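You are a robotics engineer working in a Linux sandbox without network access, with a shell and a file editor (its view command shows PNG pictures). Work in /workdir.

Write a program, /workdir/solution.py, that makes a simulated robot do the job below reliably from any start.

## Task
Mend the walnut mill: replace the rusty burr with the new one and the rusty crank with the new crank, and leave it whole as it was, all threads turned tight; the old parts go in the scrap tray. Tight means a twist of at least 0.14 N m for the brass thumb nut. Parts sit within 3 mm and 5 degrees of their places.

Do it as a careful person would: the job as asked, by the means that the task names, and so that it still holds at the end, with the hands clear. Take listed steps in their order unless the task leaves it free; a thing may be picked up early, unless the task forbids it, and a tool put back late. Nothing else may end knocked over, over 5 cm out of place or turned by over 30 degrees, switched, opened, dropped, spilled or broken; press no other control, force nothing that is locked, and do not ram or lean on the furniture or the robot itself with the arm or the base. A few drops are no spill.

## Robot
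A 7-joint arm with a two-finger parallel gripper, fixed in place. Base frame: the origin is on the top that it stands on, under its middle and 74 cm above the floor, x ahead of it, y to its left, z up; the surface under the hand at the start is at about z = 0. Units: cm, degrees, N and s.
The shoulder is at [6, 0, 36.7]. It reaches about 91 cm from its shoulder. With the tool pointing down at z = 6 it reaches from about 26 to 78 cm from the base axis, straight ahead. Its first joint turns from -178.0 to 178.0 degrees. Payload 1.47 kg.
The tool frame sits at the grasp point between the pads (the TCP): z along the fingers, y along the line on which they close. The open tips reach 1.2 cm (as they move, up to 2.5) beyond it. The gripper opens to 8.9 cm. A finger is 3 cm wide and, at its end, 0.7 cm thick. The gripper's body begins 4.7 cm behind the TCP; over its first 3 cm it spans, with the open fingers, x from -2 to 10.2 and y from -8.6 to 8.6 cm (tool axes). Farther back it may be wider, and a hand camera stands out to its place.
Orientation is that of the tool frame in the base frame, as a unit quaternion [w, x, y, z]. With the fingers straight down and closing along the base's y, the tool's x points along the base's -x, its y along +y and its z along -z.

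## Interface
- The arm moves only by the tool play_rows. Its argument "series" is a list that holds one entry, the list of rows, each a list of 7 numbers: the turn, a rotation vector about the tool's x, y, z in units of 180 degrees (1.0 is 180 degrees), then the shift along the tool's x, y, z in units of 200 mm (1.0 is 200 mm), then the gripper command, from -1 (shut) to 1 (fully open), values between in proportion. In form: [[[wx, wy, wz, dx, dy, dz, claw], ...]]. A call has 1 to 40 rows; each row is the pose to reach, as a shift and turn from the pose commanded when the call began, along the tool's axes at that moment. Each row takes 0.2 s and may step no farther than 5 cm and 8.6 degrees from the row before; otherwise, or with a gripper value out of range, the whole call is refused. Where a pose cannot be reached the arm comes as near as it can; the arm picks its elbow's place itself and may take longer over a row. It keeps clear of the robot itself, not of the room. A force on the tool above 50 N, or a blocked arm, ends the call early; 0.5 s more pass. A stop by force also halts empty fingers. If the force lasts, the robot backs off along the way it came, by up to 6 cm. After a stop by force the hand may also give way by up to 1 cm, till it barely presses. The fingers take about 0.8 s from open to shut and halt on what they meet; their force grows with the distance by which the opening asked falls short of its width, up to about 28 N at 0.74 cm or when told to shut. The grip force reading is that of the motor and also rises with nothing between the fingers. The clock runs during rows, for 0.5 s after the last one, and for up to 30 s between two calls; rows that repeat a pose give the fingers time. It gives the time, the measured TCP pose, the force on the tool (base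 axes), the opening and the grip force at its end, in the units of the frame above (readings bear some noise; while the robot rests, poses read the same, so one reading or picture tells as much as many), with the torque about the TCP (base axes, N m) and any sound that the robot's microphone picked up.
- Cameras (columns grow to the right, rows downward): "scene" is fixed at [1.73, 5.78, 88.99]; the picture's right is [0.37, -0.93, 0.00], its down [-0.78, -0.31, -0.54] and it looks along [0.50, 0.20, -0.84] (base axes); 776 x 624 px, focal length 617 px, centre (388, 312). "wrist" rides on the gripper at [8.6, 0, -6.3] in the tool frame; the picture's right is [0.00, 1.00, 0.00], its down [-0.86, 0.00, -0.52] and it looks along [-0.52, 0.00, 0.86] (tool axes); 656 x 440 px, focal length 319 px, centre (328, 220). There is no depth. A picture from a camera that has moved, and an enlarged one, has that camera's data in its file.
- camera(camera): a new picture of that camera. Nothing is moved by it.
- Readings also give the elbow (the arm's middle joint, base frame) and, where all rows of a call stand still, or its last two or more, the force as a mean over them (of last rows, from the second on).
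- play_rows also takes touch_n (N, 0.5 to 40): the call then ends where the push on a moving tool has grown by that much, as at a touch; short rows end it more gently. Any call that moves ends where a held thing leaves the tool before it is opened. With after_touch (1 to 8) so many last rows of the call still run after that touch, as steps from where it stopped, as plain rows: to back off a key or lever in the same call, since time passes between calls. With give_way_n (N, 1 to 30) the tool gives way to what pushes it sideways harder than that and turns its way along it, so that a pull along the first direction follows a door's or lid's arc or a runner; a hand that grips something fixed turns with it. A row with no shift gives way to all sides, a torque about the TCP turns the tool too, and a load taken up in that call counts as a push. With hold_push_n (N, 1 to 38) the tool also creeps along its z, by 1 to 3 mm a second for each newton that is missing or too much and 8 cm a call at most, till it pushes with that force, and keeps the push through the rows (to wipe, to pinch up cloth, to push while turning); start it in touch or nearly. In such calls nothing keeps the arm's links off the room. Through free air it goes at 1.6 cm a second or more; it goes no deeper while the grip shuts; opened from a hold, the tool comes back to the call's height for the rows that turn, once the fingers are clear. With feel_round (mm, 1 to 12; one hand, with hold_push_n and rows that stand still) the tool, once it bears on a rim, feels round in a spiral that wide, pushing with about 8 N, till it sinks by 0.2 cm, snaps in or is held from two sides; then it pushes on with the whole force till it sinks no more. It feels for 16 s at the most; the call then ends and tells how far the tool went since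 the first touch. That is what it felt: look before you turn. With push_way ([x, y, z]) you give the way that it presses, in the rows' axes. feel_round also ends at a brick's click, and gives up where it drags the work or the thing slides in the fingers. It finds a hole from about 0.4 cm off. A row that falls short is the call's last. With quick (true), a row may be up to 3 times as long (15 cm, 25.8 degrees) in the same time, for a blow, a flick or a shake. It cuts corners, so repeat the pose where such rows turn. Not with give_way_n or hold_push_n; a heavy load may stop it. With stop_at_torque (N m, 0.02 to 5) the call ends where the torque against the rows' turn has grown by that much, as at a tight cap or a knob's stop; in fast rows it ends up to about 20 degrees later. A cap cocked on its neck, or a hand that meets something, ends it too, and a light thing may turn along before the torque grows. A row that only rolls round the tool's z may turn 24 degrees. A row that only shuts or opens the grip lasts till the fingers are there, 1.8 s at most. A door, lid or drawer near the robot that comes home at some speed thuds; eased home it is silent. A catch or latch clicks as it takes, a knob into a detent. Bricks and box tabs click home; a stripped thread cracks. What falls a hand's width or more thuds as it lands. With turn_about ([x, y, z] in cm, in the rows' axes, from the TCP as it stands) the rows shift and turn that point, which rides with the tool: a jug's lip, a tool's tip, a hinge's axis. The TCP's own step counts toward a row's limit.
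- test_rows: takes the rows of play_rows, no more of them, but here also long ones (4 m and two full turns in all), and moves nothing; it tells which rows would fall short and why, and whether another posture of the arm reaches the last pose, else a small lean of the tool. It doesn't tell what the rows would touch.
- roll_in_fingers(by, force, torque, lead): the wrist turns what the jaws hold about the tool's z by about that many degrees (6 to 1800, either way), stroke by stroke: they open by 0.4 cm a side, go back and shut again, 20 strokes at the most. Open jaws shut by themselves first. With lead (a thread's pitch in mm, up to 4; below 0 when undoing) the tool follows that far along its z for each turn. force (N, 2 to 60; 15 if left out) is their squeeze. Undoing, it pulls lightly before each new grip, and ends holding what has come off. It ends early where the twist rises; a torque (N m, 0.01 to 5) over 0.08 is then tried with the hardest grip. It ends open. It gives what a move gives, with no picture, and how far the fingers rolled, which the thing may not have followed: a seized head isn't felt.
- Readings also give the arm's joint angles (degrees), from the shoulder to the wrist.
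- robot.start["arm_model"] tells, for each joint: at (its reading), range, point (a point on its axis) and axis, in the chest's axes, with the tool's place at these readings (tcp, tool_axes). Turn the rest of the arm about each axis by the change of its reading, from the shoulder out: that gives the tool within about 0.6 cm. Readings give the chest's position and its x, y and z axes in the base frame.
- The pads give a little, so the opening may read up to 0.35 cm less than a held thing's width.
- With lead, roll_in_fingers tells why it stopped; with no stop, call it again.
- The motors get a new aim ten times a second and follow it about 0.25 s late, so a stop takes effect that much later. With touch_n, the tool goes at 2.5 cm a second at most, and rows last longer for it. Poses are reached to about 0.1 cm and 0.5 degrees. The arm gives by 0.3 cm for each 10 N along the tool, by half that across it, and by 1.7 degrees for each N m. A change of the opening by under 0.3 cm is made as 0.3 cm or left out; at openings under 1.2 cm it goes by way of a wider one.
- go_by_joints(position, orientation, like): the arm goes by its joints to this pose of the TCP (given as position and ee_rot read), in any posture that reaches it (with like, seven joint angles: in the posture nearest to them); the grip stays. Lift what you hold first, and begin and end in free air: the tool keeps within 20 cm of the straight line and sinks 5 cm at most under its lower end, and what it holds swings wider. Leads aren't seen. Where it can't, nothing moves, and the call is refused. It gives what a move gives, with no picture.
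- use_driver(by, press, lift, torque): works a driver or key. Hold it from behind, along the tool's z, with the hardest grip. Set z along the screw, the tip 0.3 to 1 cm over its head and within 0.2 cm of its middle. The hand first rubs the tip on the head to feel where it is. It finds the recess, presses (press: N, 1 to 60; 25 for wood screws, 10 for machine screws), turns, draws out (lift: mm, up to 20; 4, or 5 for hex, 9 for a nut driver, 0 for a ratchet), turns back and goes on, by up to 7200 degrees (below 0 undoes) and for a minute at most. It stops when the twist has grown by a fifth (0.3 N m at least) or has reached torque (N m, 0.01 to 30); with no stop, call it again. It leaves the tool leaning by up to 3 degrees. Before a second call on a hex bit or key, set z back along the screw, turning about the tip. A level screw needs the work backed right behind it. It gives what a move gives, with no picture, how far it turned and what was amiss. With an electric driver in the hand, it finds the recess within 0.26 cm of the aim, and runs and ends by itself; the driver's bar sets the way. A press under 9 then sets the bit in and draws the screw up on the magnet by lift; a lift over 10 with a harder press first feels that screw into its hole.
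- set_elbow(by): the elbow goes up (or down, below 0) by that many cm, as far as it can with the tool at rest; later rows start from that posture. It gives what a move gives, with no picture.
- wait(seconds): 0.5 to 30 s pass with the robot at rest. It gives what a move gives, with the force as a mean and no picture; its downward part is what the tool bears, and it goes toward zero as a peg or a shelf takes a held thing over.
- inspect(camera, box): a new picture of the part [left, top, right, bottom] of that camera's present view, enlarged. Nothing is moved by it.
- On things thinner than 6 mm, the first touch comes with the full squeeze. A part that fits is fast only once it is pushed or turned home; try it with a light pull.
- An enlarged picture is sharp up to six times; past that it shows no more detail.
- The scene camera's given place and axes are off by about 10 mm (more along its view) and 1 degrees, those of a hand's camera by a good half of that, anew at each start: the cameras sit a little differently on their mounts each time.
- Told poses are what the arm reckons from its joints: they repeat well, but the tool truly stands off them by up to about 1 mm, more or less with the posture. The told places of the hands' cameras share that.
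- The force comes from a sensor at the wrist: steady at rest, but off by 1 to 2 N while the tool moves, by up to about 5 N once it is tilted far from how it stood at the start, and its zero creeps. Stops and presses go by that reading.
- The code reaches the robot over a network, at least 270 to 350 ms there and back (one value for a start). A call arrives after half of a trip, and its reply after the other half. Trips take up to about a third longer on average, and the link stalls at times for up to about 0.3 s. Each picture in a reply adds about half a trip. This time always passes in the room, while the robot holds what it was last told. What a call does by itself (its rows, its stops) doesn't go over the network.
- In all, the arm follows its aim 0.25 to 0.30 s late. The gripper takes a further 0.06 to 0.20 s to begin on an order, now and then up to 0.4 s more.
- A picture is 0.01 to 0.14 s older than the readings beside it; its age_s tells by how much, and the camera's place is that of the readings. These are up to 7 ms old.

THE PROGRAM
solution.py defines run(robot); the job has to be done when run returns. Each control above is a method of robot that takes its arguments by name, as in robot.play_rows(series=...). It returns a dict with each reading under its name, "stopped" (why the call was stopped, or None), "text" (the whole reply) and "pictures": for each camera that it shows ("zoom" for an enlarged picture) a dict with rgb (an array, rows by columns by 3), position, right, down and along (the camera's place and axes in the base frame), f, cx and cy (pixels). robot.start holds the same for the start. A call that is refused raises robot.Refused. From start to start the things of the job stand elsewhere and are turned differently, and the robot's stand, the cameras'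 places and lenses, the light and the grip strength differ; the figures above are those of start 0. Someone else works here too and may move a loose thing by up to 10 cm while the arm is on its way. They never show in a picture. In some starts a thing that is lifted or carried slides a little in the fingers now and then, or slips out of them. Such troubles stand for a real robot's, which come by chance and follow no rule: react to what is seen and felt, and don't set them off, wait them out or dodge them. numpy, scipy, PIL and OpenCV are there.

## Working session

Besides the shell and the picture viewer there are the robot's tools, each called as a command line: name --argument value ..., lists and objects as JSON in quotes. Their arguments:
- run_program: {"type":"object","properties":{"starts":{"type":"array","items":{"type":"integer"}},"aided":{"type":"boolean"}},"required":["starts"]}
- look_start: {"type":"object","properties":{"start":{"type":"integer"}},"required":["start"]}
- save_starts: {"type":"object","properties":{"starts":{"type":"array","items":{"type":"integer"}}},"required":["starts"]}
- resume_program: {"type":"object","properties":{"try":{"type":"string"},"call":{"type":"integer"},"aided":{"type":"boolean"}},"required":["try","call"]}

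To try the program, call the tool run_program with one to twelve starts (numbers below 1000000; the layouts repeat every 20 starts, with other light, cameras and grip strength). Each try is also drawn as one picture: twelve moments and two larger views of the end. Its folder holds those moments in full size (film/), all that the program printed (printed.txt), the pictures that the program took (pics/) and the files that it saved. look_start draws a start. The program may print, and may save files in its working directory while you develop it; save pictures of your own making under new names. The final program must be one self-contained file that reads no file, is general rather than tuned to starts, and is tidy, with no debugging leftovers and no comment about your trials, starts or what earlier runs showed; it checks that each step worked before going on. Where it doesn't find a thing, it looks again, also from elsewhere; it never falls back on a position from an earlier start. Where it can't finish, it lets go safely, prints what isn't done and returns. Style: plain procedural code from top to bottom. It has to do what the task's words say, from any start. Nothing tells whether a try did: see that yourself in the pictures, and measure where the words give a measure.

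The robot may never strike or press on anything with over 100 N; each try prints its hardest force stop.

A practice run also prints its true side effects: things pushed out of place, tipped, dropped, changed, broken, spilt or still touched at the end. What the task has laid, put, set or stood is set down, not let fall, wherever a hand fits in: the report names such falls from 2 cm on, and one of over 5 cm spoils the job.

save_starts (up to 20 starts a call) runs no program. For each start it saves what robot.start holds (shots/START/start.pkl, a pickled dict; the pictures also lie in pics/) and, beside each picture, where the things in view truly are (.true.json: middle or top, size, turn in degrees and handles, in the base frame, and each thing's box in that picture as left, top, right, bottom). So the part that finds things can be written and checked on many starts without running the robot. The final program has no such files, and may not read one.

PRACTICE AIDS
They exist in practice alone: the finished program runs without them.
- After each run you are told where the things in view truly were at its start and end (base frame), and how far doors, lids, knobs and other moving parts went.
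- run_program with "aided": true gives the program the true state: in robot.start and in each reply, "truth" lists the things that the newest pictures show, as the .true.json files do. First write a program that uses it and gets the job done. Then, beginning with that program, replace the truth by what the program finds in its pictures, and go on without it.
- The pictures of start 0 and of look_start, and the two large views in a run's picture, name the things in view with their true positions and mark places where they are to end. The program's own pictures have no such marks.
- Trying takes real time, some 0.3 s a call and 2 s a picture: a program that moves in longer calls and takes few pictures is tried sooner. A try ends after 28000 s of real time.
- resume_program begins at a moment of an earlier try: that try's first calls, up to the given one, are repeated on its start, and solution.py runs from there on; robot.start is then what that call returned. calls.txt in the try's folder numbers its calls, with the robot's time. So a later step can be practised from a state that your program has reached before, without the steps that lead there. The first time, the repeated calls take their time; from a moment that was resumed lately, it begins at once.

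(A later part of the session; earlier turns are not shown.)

```bash
cd /workdir; ls dev; wc -l dev/p1.py dev/p2.py dev/p3.py dev/p4.py dev/p5.py; cat dev/mk.sh; cat dev/p1.py
```

```text
data.py
dbg.py
dbg2.py
drop.py
e1.py
e10.py
e11.py
e12.py
e13.py
e14.py
e2.py
e3.py
e4.py
e5.py
e6.py
e7.py
e8.py
e9.py
fl.py
kin.py
ld.py
lib0.py
m0.png
m1.png
mk.sh
mont.py
mounts.pkl
off.py
p1.py
p2.py
p3.py
p3_old1.py
p3_old2.py
p4.py
p4_v1.py
p5.py
rs.py
sm.sh
state.py
t1.py
t2.py
t3.py
t4.py
t5.py
t6.py
t7.py
t8.py
t9.py
  178 dev/p1.py
  403 dev/p2.py
  688 dev/p3.py
  136 dev/p4.py
  223 dev/p5.py
 1628 total
cd /workdir && cat dev/p1.py dev/p2.py dev/p4.py dev/p3.py dev/p5.py dev/dbg2.py $1 > solution.py && python3 -c "import ast;ast.parse(open('solution.py').read())"
import functools
import itertools
import types

import cv2
import numpy as np
from scipy import ndimage, optimize, spatial
from scipy.spatial.transform import Rotation

# Lengths are in cm and angles in degrees, in the base frame.
UP = np.array([0.0, 0.0, 1.0])
SHOULDER = np.array([6.0, 0.0, 36.7])
MAX_TURN = 160          # hand yaw either side of straight out, within the last joint's range

# Heights on the mill, which stands on the bench at z = 0.
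SHOULDER_TOP = 13.3     # the burr's shoulder, on which the crank rests
BURR_TOP = 14.2
SPINDLE_TOP = 15.2
NUT_TOP = 16.3
PITCH = 0.125           # of the spindle's thread
KNOB = 8.4              # from the crank's hub to its knob
SAG = 9.5               # how far a crank without its nut hangs down
TWIST = 0.20            # N m for the nut, well over the 0.14 that counts as tight

# A part's place is the middle of its top face; for a crank, that of its hub.
HEIGHT = {"nut": 1.9, "burr": 8.7, "crank": 1.1}

S = types.SimpleNamespace()


class Trouble(Exception):
    """A step did not work."""


class Lost(Trouble):
    """A part is not where it should be; place is where it was last known."""

    def __init__(self, name, place, what):
        super().__init__(f"the {name} {what}")
        self.name, self.place = name, place


# ---------------------------------------------------------------- geometry

def wrap(angle, period=360):
    return (angle + period / 2) % period - period / 2


def spin(axis, angle):
    return Rotation.from_rotvec(np.asarray(axis, float) * angle, degrees=True).as_matrix()


def way(yaw):
    return np.array([np.cos(np.radians(yaw)), np.sin(np.radians(yaw)), 0.0])


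def bearing(v):
    return float(np.degrees(np.arctan2(v[1], v[0])))


def at(p, z):
    return np.array([p[0], p[1], z], float)


def unit(v):
    return v / np.maximum(np.linalg.norm(v, axis=-1, keepdims=True), 1e-9)


def apart(a, b):
    return float(np.hypot(a[0] - b[0], a[1] - b[1]))


def hand(yaw, pitch=0.0):
    """Fingers down, camera side towards yaw; pitch tips the fingers towards the camera side."""
    return spin(UP, yaw) @ np.diag([1.0, -1.0, -1.0]) @ spin([0, 1, 0], pitch)


def tip_length(gap):
    """How far the finger tips reach beyond the TCP at this opening."""
    return float(np.sqrt(5.5 ** 2 - (gap / 2 - 0.9) ** 2) - 3.0)


def polar(p, R):
    """A pose as radius, azimuth, height, hand turn and lean about the shoulder's axis."""
    azimuth = bearing(p - SHOULDER)
    local = spin(UP, -azimuth) @ R
    axis = np.cross(-UP, local[:, 2])
    lean = axis / max(np.linalg.norm(axis), 1e-9) * np.degrees(np.arccos(np.clip(-local[2, 2], -1, 1)))
    turn = bearing(spin(lean, -1) @ local[:, 0])
    return np.array([apart(p, SHOULDER), azimuth, p[2], turn, lean[0], lean[1]])


def unpolar(c):
    return at(SHOULDER + c[0] * way(c[1]), c[2]), spin(UP, c[1]) @ spin([c[4], c[5], 0], 1) @ hand(c[3])


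def reach_margin(p, R):
    """Room left before the arm is stretched out or folded up at this pose; below 0 it is out of reach."""
    z = R[:, 2]
    out = p - 24.7 * z - SHOULDER
    radial = at(out, 0) - (at(out, 0) @ z) * z
    span = np.linalg.norm(out - 7.6 * radial / np.linalg.norm(radial))
    radius, _, _, turn, *lean = polar(p, R)
    turn_left = MAX_TURN - abs(turn) - max(np.hypot(*lean) - 25, 0)
    return min(64.3 - span, np.hypot(*out[:2]) - 19.5, radius - 14, turn_left / 3)


# ---------------------------------------------------------------- motion

def pose_of(reply):
    w, x, y, z = reply["ee_rot"]
    return np.array(reply["position"], float), Rotation.from_quat([x, y, z, w]).as_matrix()


def play(poses, gap=None, **options):
    """Moves through the poses, one row each, and keeps track of the commanded pose."""
    if gap is not None:
        S.gap = gap
    claw = float(np.clip(S.gap / 4.45 - 1, -1, 1))
    for first in range(0, len(poses), 40):
        part = poses[first:first + 40]
        rows = [[*map(float, Rotation.from_matrix(S.R.T @ R).as_rotvec() / np.pi),
                 *map(float, S.R.T @ (p - S.p) / 20), claw] for p, R in part]
        S.reply = S.robot.play_rows(series=[rows], **options)
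        start, (S.p, S.R) = S.p, part[-1]
        p, R = pose_of(S.reply)
        line = (S.p - start) / max(np.linalg.norm(S.p - start), 1e-9)
        if S.reply["stopped"]:
            S.p = start + line * ((p - start) @ line)
        if np.linalg.norm(p - S.p) > 0.45 or np.degrees(Rotation.from_matrix(R.T @ S.R).magnitude()) > 1.5:
            S.p, S.R = p, R
        if S.held and S.reply["finger_gap"] < S.held.width - 0.6:
            held, S.held = S.held, None
            raise Lost(held.name, p, "slipped out of the fingers")
        if S.reply["stopped"]:
            break
    return S.reply


def move(p=None, R=None, step=4.0, hold=0, **options):
    """A straight move; hold adds rows at rest."""
    p = S.p if p is None else np.asarray(p, float)
    turn = Rotation.from_matrix(S.R.T @ (S.R if R is None else R)).as_rotvec(degrees=True)
    n = max(1, int(np.ceil(max(np.linalg.norm(p - S.p) / step, np.linalg.norm(turn) / 8))))
    poses = [(S.p + (p - S.p) * k / n, S.R @ spin(turn, k / n)) for k in range(1, n + 1)]
    return play(poses + poses[-1:] * hold, **options)


def arc(start, end):
    """Poses along a way round the shoulder's axis that keeps the last joint within its range."""
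    a, b = polar(*start), polar(*end)
    a[3] += 360 * np.round((-S.reply["joint angles"][6] - a[3]) / 360)
    d = b - a
    length = np.linalg.norm([d[0], np.radians(d[1]) * max(a[0], b[0]), d[2]])
    angle = np.hypot(d[1] + d[3], abs(d[1]) * 0.6 + np.hypot(d[4], d[5])) + 0.3 * abs(d[3]) * (np.abs([a[4:], b[4:]]).max() > 1)
    n = max(1, int(np.ceil(max(length / 4, angle / 8))))
    return [unpolar(a + d * k / n) for k in range(1, n + 1)]


def swing(p, R):
    return play(arc((S.p, S.R), (p, R)))


def fingers(gap, hold=0):
    return play([(S.p, S.R)] * (1 + hold), gap=gap)["finger_gap"]


def raise_elbow():
    if abs(S.reply["joint angles"][2]) > 20:
        S.reply = S.robot.set_elbow(by=30)


def unfold(p, R):
    """Brings the arm, in free air, to this pose in the posture with the elbow up and the upper arm untwisted."""
    x, y, z, w = Rotation.from_matrix(R).as_quat()
    S.reply = S.robot.go_by_joints(position=p.tolist(), orientation=[w, x, y, z],
                                   like=[bearing(p - SHOULDER), 0, 0, 120, 0, 60, -polar(p, R)[3]])
    S.p, S.R = p, R
```

```bash
cd /workdir; cat dev/p2.py
```

```text
# ---------------------------------------------------------------- pictures

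def view_of(picture, on_hand=True):
    image = np.log(cv2.GaussianBlur(np.asarray(picture["rgb"], np.float32), (0, 0), 0.7) + 6)
    return types.SimpleNamespace(
        image=image, on_hand=on_hand, origin=np.array(picture["position"], float), f=picture["f"],
        axes=np.array([picture["right"], picture["down"], picture["along"]], float).T,
        centre=np.array([picture["cx"], picture["cy"]], float) - 0.5)


def lens(view, mount=None):
    """The camera's place and axes, with the measured error of its mount taken out."""
    mount = (S.mount if mount is None else mount) * view.on_hand
    return view.origin + view.axes @ mount[:3], view.axes @ spin(mount[3:], 1)


def project(view, points, mount=None):
    origin, axes = lens(view, mount)
    d = (points - origin) @ axes
    return view.centre + view.f * d[..., :2] / np.maximum(d[..., 2:], 0.1)


def sample(image, pixels):
    flat = pixels.reshape(-1, 2).astype(np.float32)
    rows = np.resize(flat, (len(flat) // 1024 + 1, 1024, 2))
    values = cv2.remap(image, rows, None, cv2.INTER_LINEAR, borderMode=cv2.BORDER_CONSTANT)
    return values.reshape(-1, *image.shape[2:])[:len(flat)].reshape(*pixels.shape[:-1], *image.shape[2:])


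def ramp(x, low, high):
    return np.clip((x - low) / (high - low), 0, 1).astype(np.float32)


def tints(view):
    """Brightness, redness and blueness on a log scale."""
    r, g, b = np.moveaxis(view.image, -1, 0)
    return np.stack([g, r - g, b - g])


def measure_wood(views):
    """The bench is the commonest warm colour; every other colour is judged against it."""
    t = np.hstack([tints(v)[:, ::4, ::4].reshape(3, -1) for v in views])
    t = t[:, t[1] - t[2] > 0.2]
    t = t[:, t[0] > np.median(t[0]) - 0.1]
    S.wood = np.median(t, axis=1).astype(np.float32)


def stuff(view, kind):
    """How much each pixel looks like the material, from 0 to 1."""
    light, red, blue = tints(view) - S.wood[:, None, None]
    if kind == "brass":
        return ramp(-blue, 0.15, 0.35) * ramp(-abs(red - 0.03), -0.25, -0.15)
    if kind == "steel":
        return ramp(blue - red, 0.12, 0.4) * ramp(light, -0.7, -0.3) * ramp(red, -0.45, -0.35)
    if kind == "rust":
        return ramp(red, 0.08, 0.2) * ramp(-red, -0.55, -0.42) * ramp(-light, 0.15, 0.35)
    if kind == "red":
        return ramp(red, 0.33, 0.45) * ramp(blue, 0.05, 0.15)
    if kind == "enamel":
        return ramp(blue - red, 0.1, 0.2) * ramp(-light, -0.25, -0.05)
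    return ramp(-abs(red), -0.09, -0.05) * ramp(-abs(blue), -0.13, -0.08) * ramp(light, -0.9, -0.6)


# ---------------------------------------------------------------- finding things

def box(x, y, length, width):
    return (abs(x) < length / 2) & (abs(y) < width / 2)


def crank_shape(x, y):
    body = box(x, y, 2.8, 2.8) | box(x - 4.0, y, 5.4, 1.6)
    round_it = box(x, y, 4.6, 4.6) | box(x - 4.0, y, 5.4, 3.6)
    hole = box(x, y, 1.4, 1.4)
    return [(body & ~box(x, y, 1.6, 1.6), 1), (round_it & ~body, -1.3), (hole, -0.3)]


def ring_shape(inner, outer, clear):
    def shape(x, y):
        r = np.hypot(x, y)
        return [((r >= inner) & (r < outer), 1), ((r > outer + 0.4) & (r < clear), -0.8), (r < inner - 0.1, -0.3)]
    return shape


def tray_shape(x, y):
    return [(box(x, y, 19, 14), 1), (box(x, y, 23, 18) & ~box(x, y, 19.5, 14.5), -0.7)]


def match(views, kind, shape, size, centre, span, cell, yaws=(0,)):
    """Scores a flat shape at every spot within span of centre and every yaw, over the best two views."""
    half, pad = int(span / cell), int(size / cell)
    x, y = np.meshgrid(*[np.arange(-half - pad, half + pad + 1) * cell] * 2, indexing="ij")
    spots = centre + np.stack([x, y, 0 * x], -1)
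    maps = [sample(stuff(v, kind), project(v, spots)) for v in views]
    x, y = x[half:-half, half:-half], y[half:-half, half:-half]
    scores = []
    for yaw in yaws:
        c, s, _ = way(yaw)
        kernel = sum(weight * part / max(part.sum(), 1) for part, weight in shape(c * x + s * y, c * y - s * x))
        each = np.sort([cv2.matchTemplate(m, kernel.astype(np.float32), cv2.TM_CCORR) for m in maps], axis=0)
        scores.append(each[-2:].mean(0))
    return np.array(scores), spots[pad:-pad, pad:-pad]


def peaks(scores, spots, yaws=(0,), count=3):
    """The best few (score, place, yaw), each at least 4 cm from the others."""
    best, found = scores.max(0), []
    for _ in range(count):
        i = np.unravel_index(best.argmax(), best.shape)
        found.append((float(best[i]), spots[i], float(yaws[scores[:, i[0], i[1]].argmax()])))
        best[np.linalg.norm(spots - spots[i], axis=-1) < 4] = -1
    return found


def find_nut_on_mill(views, centre):
    nut, spots = match(views, "brass", ring_shape(0.5, 1.45, 2.8), 3, at(centre, NUT_TOP), 45, 0.3)
    bowl, _ = match(views, "enamel", ring_shape(3.2, 5.2, 7.5), 8, at(centre, 12), 45, 0.3)
    return [f for f in peaks(np.minimum(nut, 1.5 * bowl), spots) if f[0] > 0.3]


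def find_nut(views, centre, span, cell=0.3):
    return peaks(*match(views, "brass", ring_shape(0.5, 1.45, 2.8), 3, centre, span, cell))


def find_burr(views, centre, span, cell=0.2):
    return peaks(*match(views, "steel", ring_shape(0.5, 1.05, 2.2), 2.4, at(centre, 8.3), span, cell))


def find_crank(views, centre, span, cell=0.35, kind="steel"):
    yaws = np.arange(0, 360, 6)
    return peaks(*match(views, kind, crank_shape, 7.5, centre, span, cell, yaws), yaws)


def find_tray(views, centre, span):
    yaws = np.arange(0, 180, 3)
    return [f for f in peaks(*match(views, "red", tray_shape, 15, at(centre, 2.0), span, 0.5, yaws), yaws) if f[0] > 0.4]


# ---------------------------------------------------------------- fitting edges

def circle(radius, z, count=40):
    normals = np.array([way(a) for a in np.arange(count) * 360 / count])
    return np.hstack([normals * radius + z * UP, normals])


def line(a, b, z, count=10):
    a, b = at(a, z), at(b, z)
    normal = np.cross(b - a, UP) / np.linalg.norm(b - a)
    return np.array([[*(a + (b - a) * t), *normal] for t in np.linspace(0.1, 0.9, count)])


def square(side, z, count=10):
    corners = [way(a) * side / np.sqrt(2) for a in range(45, 406, 90)]
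    return np.vstack([line(a, b, z, count) for a, b in zip(corners, corners[1:])])


def crank_edges(hole=True):
    arm = [line([1.8, y], [6.0, y], -0.5, 14) for y in (-0.8, 0.8)]
    return np.vstack([square(2.8, 0), square(1.58, 0), *arm] if hole else arm)


def fit_edges(views, edges, p, R, slack, reach=(0.25, 0.12, 0.07), axes=None):
    """Moves a model's edges onto those in the views.

    slack is how far the pose may be off: three shifts and three turns, along the model's own axes
    unless others are given. Gives the pose and the share of the edge points that found an edge.
    """
    slack, axes = np.array(slack, float), R if axes is None else axes

    def posed(x):
        return p + axes @ (x[:3] * slack[:3]), spin(axes @ (x[3:] * slack[3:]), 1) @ R

    def misses(x):
        q, Q = posed(x)
        points = q + edges[:, :3] @ Q.T
        return np.concatenate([((project(v, points) - hit) * normal).sum(1) * weight for v, hit, normal, weight in seen])

    x = np.zeros(6)
    for width in reach:
        q, Q = posed(x)
        points, normals = q + edges[:, :3] @ Q.T, edges[:, 3:] @ Q.T
        tangents = np.cross(Q[:, 2], normals)
        seen = []
        for v in views:
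            here = project(v, points)
            along = project(v, points + 0.02 * tangents) - here
            normal = along[:, ::-1] * [1, -1] / np.linalg.norm(along, axis=1, keepdims=True)
            scale = v.f / np.linalg.norm(q - lens(v)[0])
            steps = np.arange(-width - 0.04, width + 0.041, 0.01)
            pixels = here[:, None] + normal[:, None] * steps[:, None] * scale
            profile = np.mean([sample(v.image, pixels + k * along[:, None]) for k in (-2, -1, 0, 1, 2)], axis=0)
            slope = np.linalg.norm(ndimage.gaussian_filter1d(profile, 2.0, axis=1, order=1), axis=2)[:, 4:-4] * 5
            best = (slope * np.exp(-0.5 * (steps[4:-4] / width) ** 2)).argmax(1)
            within = np.all((here > 3) & (here < np.array(v.image.shape[1::-1]) - 4), axis=1)
            weight = ramp(slope[np.arange(len(best)), best], 0.03, 0.12) * within
            seen.append((v, here + normal * steps[4:-4][best, None] * scale, normal, weight / scale))
        x = optimize.least_squares(lambda x: np.r_[misses(x), x * width / 8], x, loss="cauchy", f_scale=width / 3).x
    strong = np.concatenate([s[3] > 0.3 * s[3].max() for s in seen])
    return (*posed(x), float(np.mean(strong & (abs(misses(x)) < 0.04))))


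def find_hole(view, p, radius):
    """The middle of the round hole near p."""
    x, y = np.meshgrid(*[np.arange(-0.8, 0.81, 0.04)] * 2)
    spots = p + np.stack([x.ravel(), y.ravel(), 0 * x.ravel()], -1)
    rim = circle(radius, 0, 24)
    outside, inside = (sample(view.image, project(view, spots[:, None] + rim[:, :3] + k * rim[:, 3:])) for k in (0.08, -0.08))
    return spots[np.minimum(np.linalg.norm(outside - inside, axis=2), 0.5).mean(1).argmax()]


def fit_nut(view, guess, span=1.6, slack=0):
    """The middle of the nut's top face, seen from above."""
    score, p, _ = peaks(*match([view], "brass", ring_shape(0.5, 1.45, 2.4), 2.5, guess, span, 0.08), count=1)[0]
    p, _, share = fit_edges([view], circle(0.43, 0), find_hole(view, p, 0.43), np.eye(3), [0.3, 0.3, slack, 0, 0, 0], (0.1, 0.07))
    return p, share * (score > 0.3)


def calibrate(views, guess):
    """Finds the hand camera's mounting error and the spindle's place from views of the nut."""
    for _ in range(2):
        fits = [(v, *fit_nut(v, guess, slack=0.5)) for v in views]
        marks = [(v, project(v, p)) for v, p, share in fits if share > 0.5]
        if len(marks) < 6:
            return None

        def misses(x):
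            nut = at(x[6:], NUT_TOP)
            off = [(project(v, nut, x[:6]) - mark) * np.linalg.norm(nut - v.origin) / v.f for v, mark in marks]
            return np.r_[np.ravel(off), x[:6] * 0.03 / 0.5]

        x = optimize.least_squares(misses, np.r_[S.mount, guess[:2]]).x
        x = optimize.least_squares(misses, x, loss="soft_l1", f_scale=0.05).x
        S.mount, guess = x[:6], at(x[6:], NUT_TOP)
    S.dbg = misses(x)[:-6], [f[2] for f in fits]
    return guess if np.median(abs(misses(x))) < 0.08 else None


def crank_direction(views, nut):
    """The yaw of the rusty crank on the mill."""
    yaws = np.arange(0, 360, 2)
    arm = np.array([[r, y, 0] for r in np.arange(2.4, 6.6, 0.3) for y in (-0.6, 0, 0.6)])
    spots = at(nut, SHOULDER_TOP + 0.6) + np.array([arm @ spin(UP, yaw).T for yaw in yaws])
    score = np.mean([sample(stuff(v, "rust"), project(v, spots)).mean(1) for v in views], axis=0)
    R = spin(UP, yaws[ndimage.gaussian_filter1d(score, 1.5, mode="wrap").argmax()])
    _, R, share = fit_edges(views, crank_edges(hole=False), at(nut, SHOULDER_TOP + 1.1), R, [0, 0.05, 0, 0, 0, 10])
    return bearing(R[:, 0]), min(share, 2 * score.max())


def contrast(views, edges, poses, width):
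    """How sharp the views are across a model's edges, for each of the poses."""
    points = np.array([p + edges[:, :3] @ R.T for p, R in poses])
    normals = np.array([edges[:, 3:] @ R.T for _, R in poses])
    total = 0
    for v in views:
        across = np.array([sample(v.image, project(v, points + k * width * normals)) for k in (-1, -0.5, 0, 0.5, 1)])
        total = total + np.minimum(np.linalg.norm(np.diff(across, axis=0), axis=-1).sum(0), 0.4).mean(1)
    return total / len(views)


def burr_edges(view, p, R):
    """The edges of the burr's top, and the half of its shoulder that faces the camera."""
    shoulder = circle(1.1, -0.9)
    return np.vstack([circle(0.475, 0), square(1.4, 0), shoulder[shoulder[:, 3:] @ (R.T @ (view.origin - p)) > 0]])


def square_yaw(views, p):
    """The yaw along which the sides of the burr's square smear least."""
    yaws, score = np.arange(0, 90, 0.5), 0
    side = np.array([[[a, b, 0] for b in np.linspace(-0.5, 0.5, 21)] for a in np.arange(0.56, 0.9, 0.015)])
    spots = p + np.array([[side @ spin(UP, yaw + k).T for k in (0, 90, 180, 270)] for yaw in yaws])
    for v in views:
        profiles = sample(v.image, project(v, spots)).mean(3)
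        score = score + np.sqrt((np.diff(profiles, axis=2) ** 2).sum((2, 3))).sum(1)
    return float(yaws[ndimage.gaussian_filter1d(score, 2, mode="wrap").argmax()])


def fit_burr(view, guess, span=1.2):
    """The middle of the burr's top face and the yaw of its square."""
    _, p, _ = peaks(*match([view], "steel", ring_shape(0.5, 1.05, 2.0), 2.1, guess - 0.3 * UP, span, 0.06), count=1)[0]
    p = find_hole(view, at(p, guess[2]), 0.475)
    R = spin(UP, square_yaw([view], p))
    p, R, share = fit_edges([view], burr_edges(view, p, R), p, R, [0.3, 0.3, 0, 0, 0, 0], (0.1, 0.06))
    return p, bearing(R[:, 0]), share


def fit_crank(views, guess, yaw, span=1.2):
    """The middle of the hub's top face and the yaw of the arm."""
    yaws = yaw + np.arange(-12, 13, 2)
    _, p, yaw = peaks(*match(views[-1:], "steel", crank_shape, 7.5, guess - 0.2 * UP, span, 0.1, yaws), yaws, 1)[0]
    p, R, share = fit_edges(views, crank_edges(), at(p, guess[2]), spin(UP, yaw), [0.5, 0.5, 0, 0, 0, 5])
    return p, bearing(R[:, 0]), share


# ---------------------------------------------------------------- free room

def ray(view, pixels):
    origin, axes = lens(view)
    d = np.c_[(pixels - view.centre) / view.f, np.ones(len(pixels))] @ axes.T
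    return origin, d / np.linalg.norm(d, axis=1, keepdims=True)


def surface_points(views):
    """Points in space that two views agree on."""
    sift, points = cv2.SIFT_create(1500), [np.zeros((0, 3))]
    marks = [sift.detectAndCompute(np.clip(np.exp(v.image[..., 1] - S.wood[0]) * 130, 0, 255).astype(np.uint8), None)
             for v in views]
    for i, j in itertools.combinations(range(len(views)), 2):
        if min(len(marks[i][0]), len(marks[j][0])) < 2 or np.linalg.norm(views[i].origin - views[j].origin) < 8:
            continue
        pairs = [m for m, n in cv2.BFMatcher().knnMatch(marks[i][1], marks[j][1], k=2) if m.distance < 0.8 * n.distance]
        a, u = ray(views[i], np.array([marks[i][0][m.queryIdx].pt for m in pairs]).reshape(-1, 2))
        b, v = ray(views[j], np.array([marks[j][0][m.trainIdx].pt for m in pairs]).reshape(-1, 2))
        n = np.cross(u, v)
        size = np.maximum((n * n).sum(1), 1e-9)
        reach = (np.cross(b - a, v) * n).sum(1) / size
        points.append((a + u * reach[:, None])[(abs(n @ (b - a)) < 0.25 * np.sqrt(size)) & (size > 0.02)])
    return np.vstack(points)


def leaning_board(points):
    """The plane z = ax + by + c of a large sloping face, such as a leaflet's, and the points on it."""
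    points = points[(points[:, 2] > 2) & (points[:, 2] < 32)]
    rows, best = np.c_[points[:, :2], np.ones(len(points))], np.zeros(len(points), bool)
    for three in np.random.default_rng(0).integers(0, max(len(points), 1), (400 * (len(points) > 30), 3)):
        plane = np.linalg.lstsq(rows[three], points[three, 2], rcond=None)[0]
        on = abs(rows @ plane - points[:, 2]) < 0.7
        if on.sum() > best.sum() and 0.4 < np.hypot(*plane[:2]) < 4:
            best = on
    if best.sum() < 30:
        return None, None
    return np.linalg.lstsq(rows[best], points[best, 2], rcond=None)[0], points[best]


def map_room(views, known):
    """Maps the distance to whatever stands round the mill, apart from the known things.

    A line of sight that ends on bare bench runs through free room.
    """
    S.corner = np.round(at(S.mill, 0)) - [60, 60, 0]
    cells = S.corner + np.moveaxis(np.mgrid[:121, :121, :30], 0, -1)
    free, seen = np.zeros((2, *cells.shape[:3]), bool)
    for v in views:
        patches, _ = ndimage.label(ndimage.binary_opening(ndimage.binary_closing(stuff(v, "wood") > 0.5, iterations=2), iterations=3))
        bench = (patches > 0) & (np.bincount(patches.ravel())[patches] > 2500)
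        values = sample(np.where(bench, 2, 1).astype(np.float32), project(v, cells))
        free |= values > 1.9
        seen |= values > 0.9
    ground = cells[:, :, 0]
    standing = ndimage.binary_opening(~free[..., 0] & (post_distance(ground, known) > 1.5), np.ones((3, 3)))
    heights = ((seen & ~free) * np.arange(1, 31)).max(2) * ndimage.binary_dilation(standing) + 0.0
    heights[standing] = np.maximum(heights[standing], 1)
    heights[np.linalg.norm(ground, axis=-1) < 27] = np.minimum(heights, 10)[np.linalg.norm(ground, axis=-1) < 27]
    plane, on_it = leaning_board(surface_points(views))
    if plane is not None:
        near = spatial.cKDTree(on_it[:, :2]).query(ground[..., :2])[0] < 14
        heights[near] = np.minimum(heights, np.maximum(ground[..., :2] @ plane[:2] + plane[2] + 0.5, 1))[near]
    S.dbg = heights, plane, on_it
    S.room = ndimage.distance_transform_edt(np.arange(60) >= heights[..., None])


def post_distance(points, posts):
    """The distance to the nearest of some upright cylinders, each given as x, y, radius and top."""
    posts = np.reshape(posts, (-1, 4))
    beside = np.linalg.norm(points[..., None, :2] - posts[:, :2], axis=-1) - posts[:, 2]
    return np.hypot(np.maximum(beside, 0), np.maximum(points[..., None, 2] - posts[:, 3], 0)).min(-1, initial=99)


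def posts_of(name):
    """A rough outline of a known thing where it stands now."""
    p, yaw = S.places[name]
    if name in S.tumbled:
        local = [(x, y, 0.5, p[2] + z) for x, y, z in S.tumbled[name]]
    elif name == "mill":
        base = [(x, y, 2.0, 1.6) for x in (-4.6, -2, 2, 4.6) for y in (-3.1, 0, 3.1)]
        local = [(0, 0, 5.5, 12.7), (0, 0, 1.5, 16.3), (0, -4.8, 1.9, 5.5), *base]
    elif name == "tray":
        local = [(x, y, 0.7, 2.9) for x in np.linspace(-9.2, 9.2, 15) for y in np.linspace(-6.7, 6.7, 11)
                 if abs(x) > 9 or abs(y) > 6.5]
    elif "crank" in name:
        local = [(0, 0, 1.9, p[2]), (3, 0, 1.3, p[2]), (5.5, 0, 1.3, p[2]), (8.4, 0, 1.3, p[2] + 3.4)]
    elif "burr" in name:
        local = [(0, 0, 1.1, p[2]), (0, 0, 2.2, p[2] - 5)]
    else:
        local = [(0, 0, 1.5, p[2])]
    return [(*(p + spin(UP, yaw) @ [x, y, 0])[:2], radius, top) for x, y, radius, top in local]


def room_at(points, ignore=()):
    """The distance from each point to the nearest thing on the bench."""
    mapped = ndimage.map_coordinates(S.room, np.moveaxis(points - S.corner, -1, 0), order=1, mode="nearest") - 0.5
    return np.minimum(mapped, post_distance(points, [c for name in S.places if name not in ignore for c in posts_of(name)]))


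def hand_points(gap):
    """Points on the outside of the fingers, their links, the camera, the body and the wrist, in the tool frame."""
    half, tip = gap / 2, tip_length(gap)
    blocks = [((-1.5, 1.5), (half, half + 0.9), (tip, tip - 1.2)), ((-1.6, 1.6), (half, half + 2.0), (0, -2.5)),
              ((-2, 2), (0, 5.9 + 0.31 * gap), (-4.4, -8)), ((4, 10.3), (0, 4.8), (-4.7, -10)),
              ((-6.1, -2), (0, 3.5), (-6.5, -12)), ((-3.8, 3.8), (0, 5.4), (-5, -19)), ((-5.5, 5.5), (0, 5.5), (-19, -31))]
    points = np.array([p for block in blocks for p in itertools.product(
        *[np.linspace(a, b, int(abs(b - a) / 2.2) + 2) for a, b in block])])
    return np.vstack([points, points * [1, -1, 1]])
```

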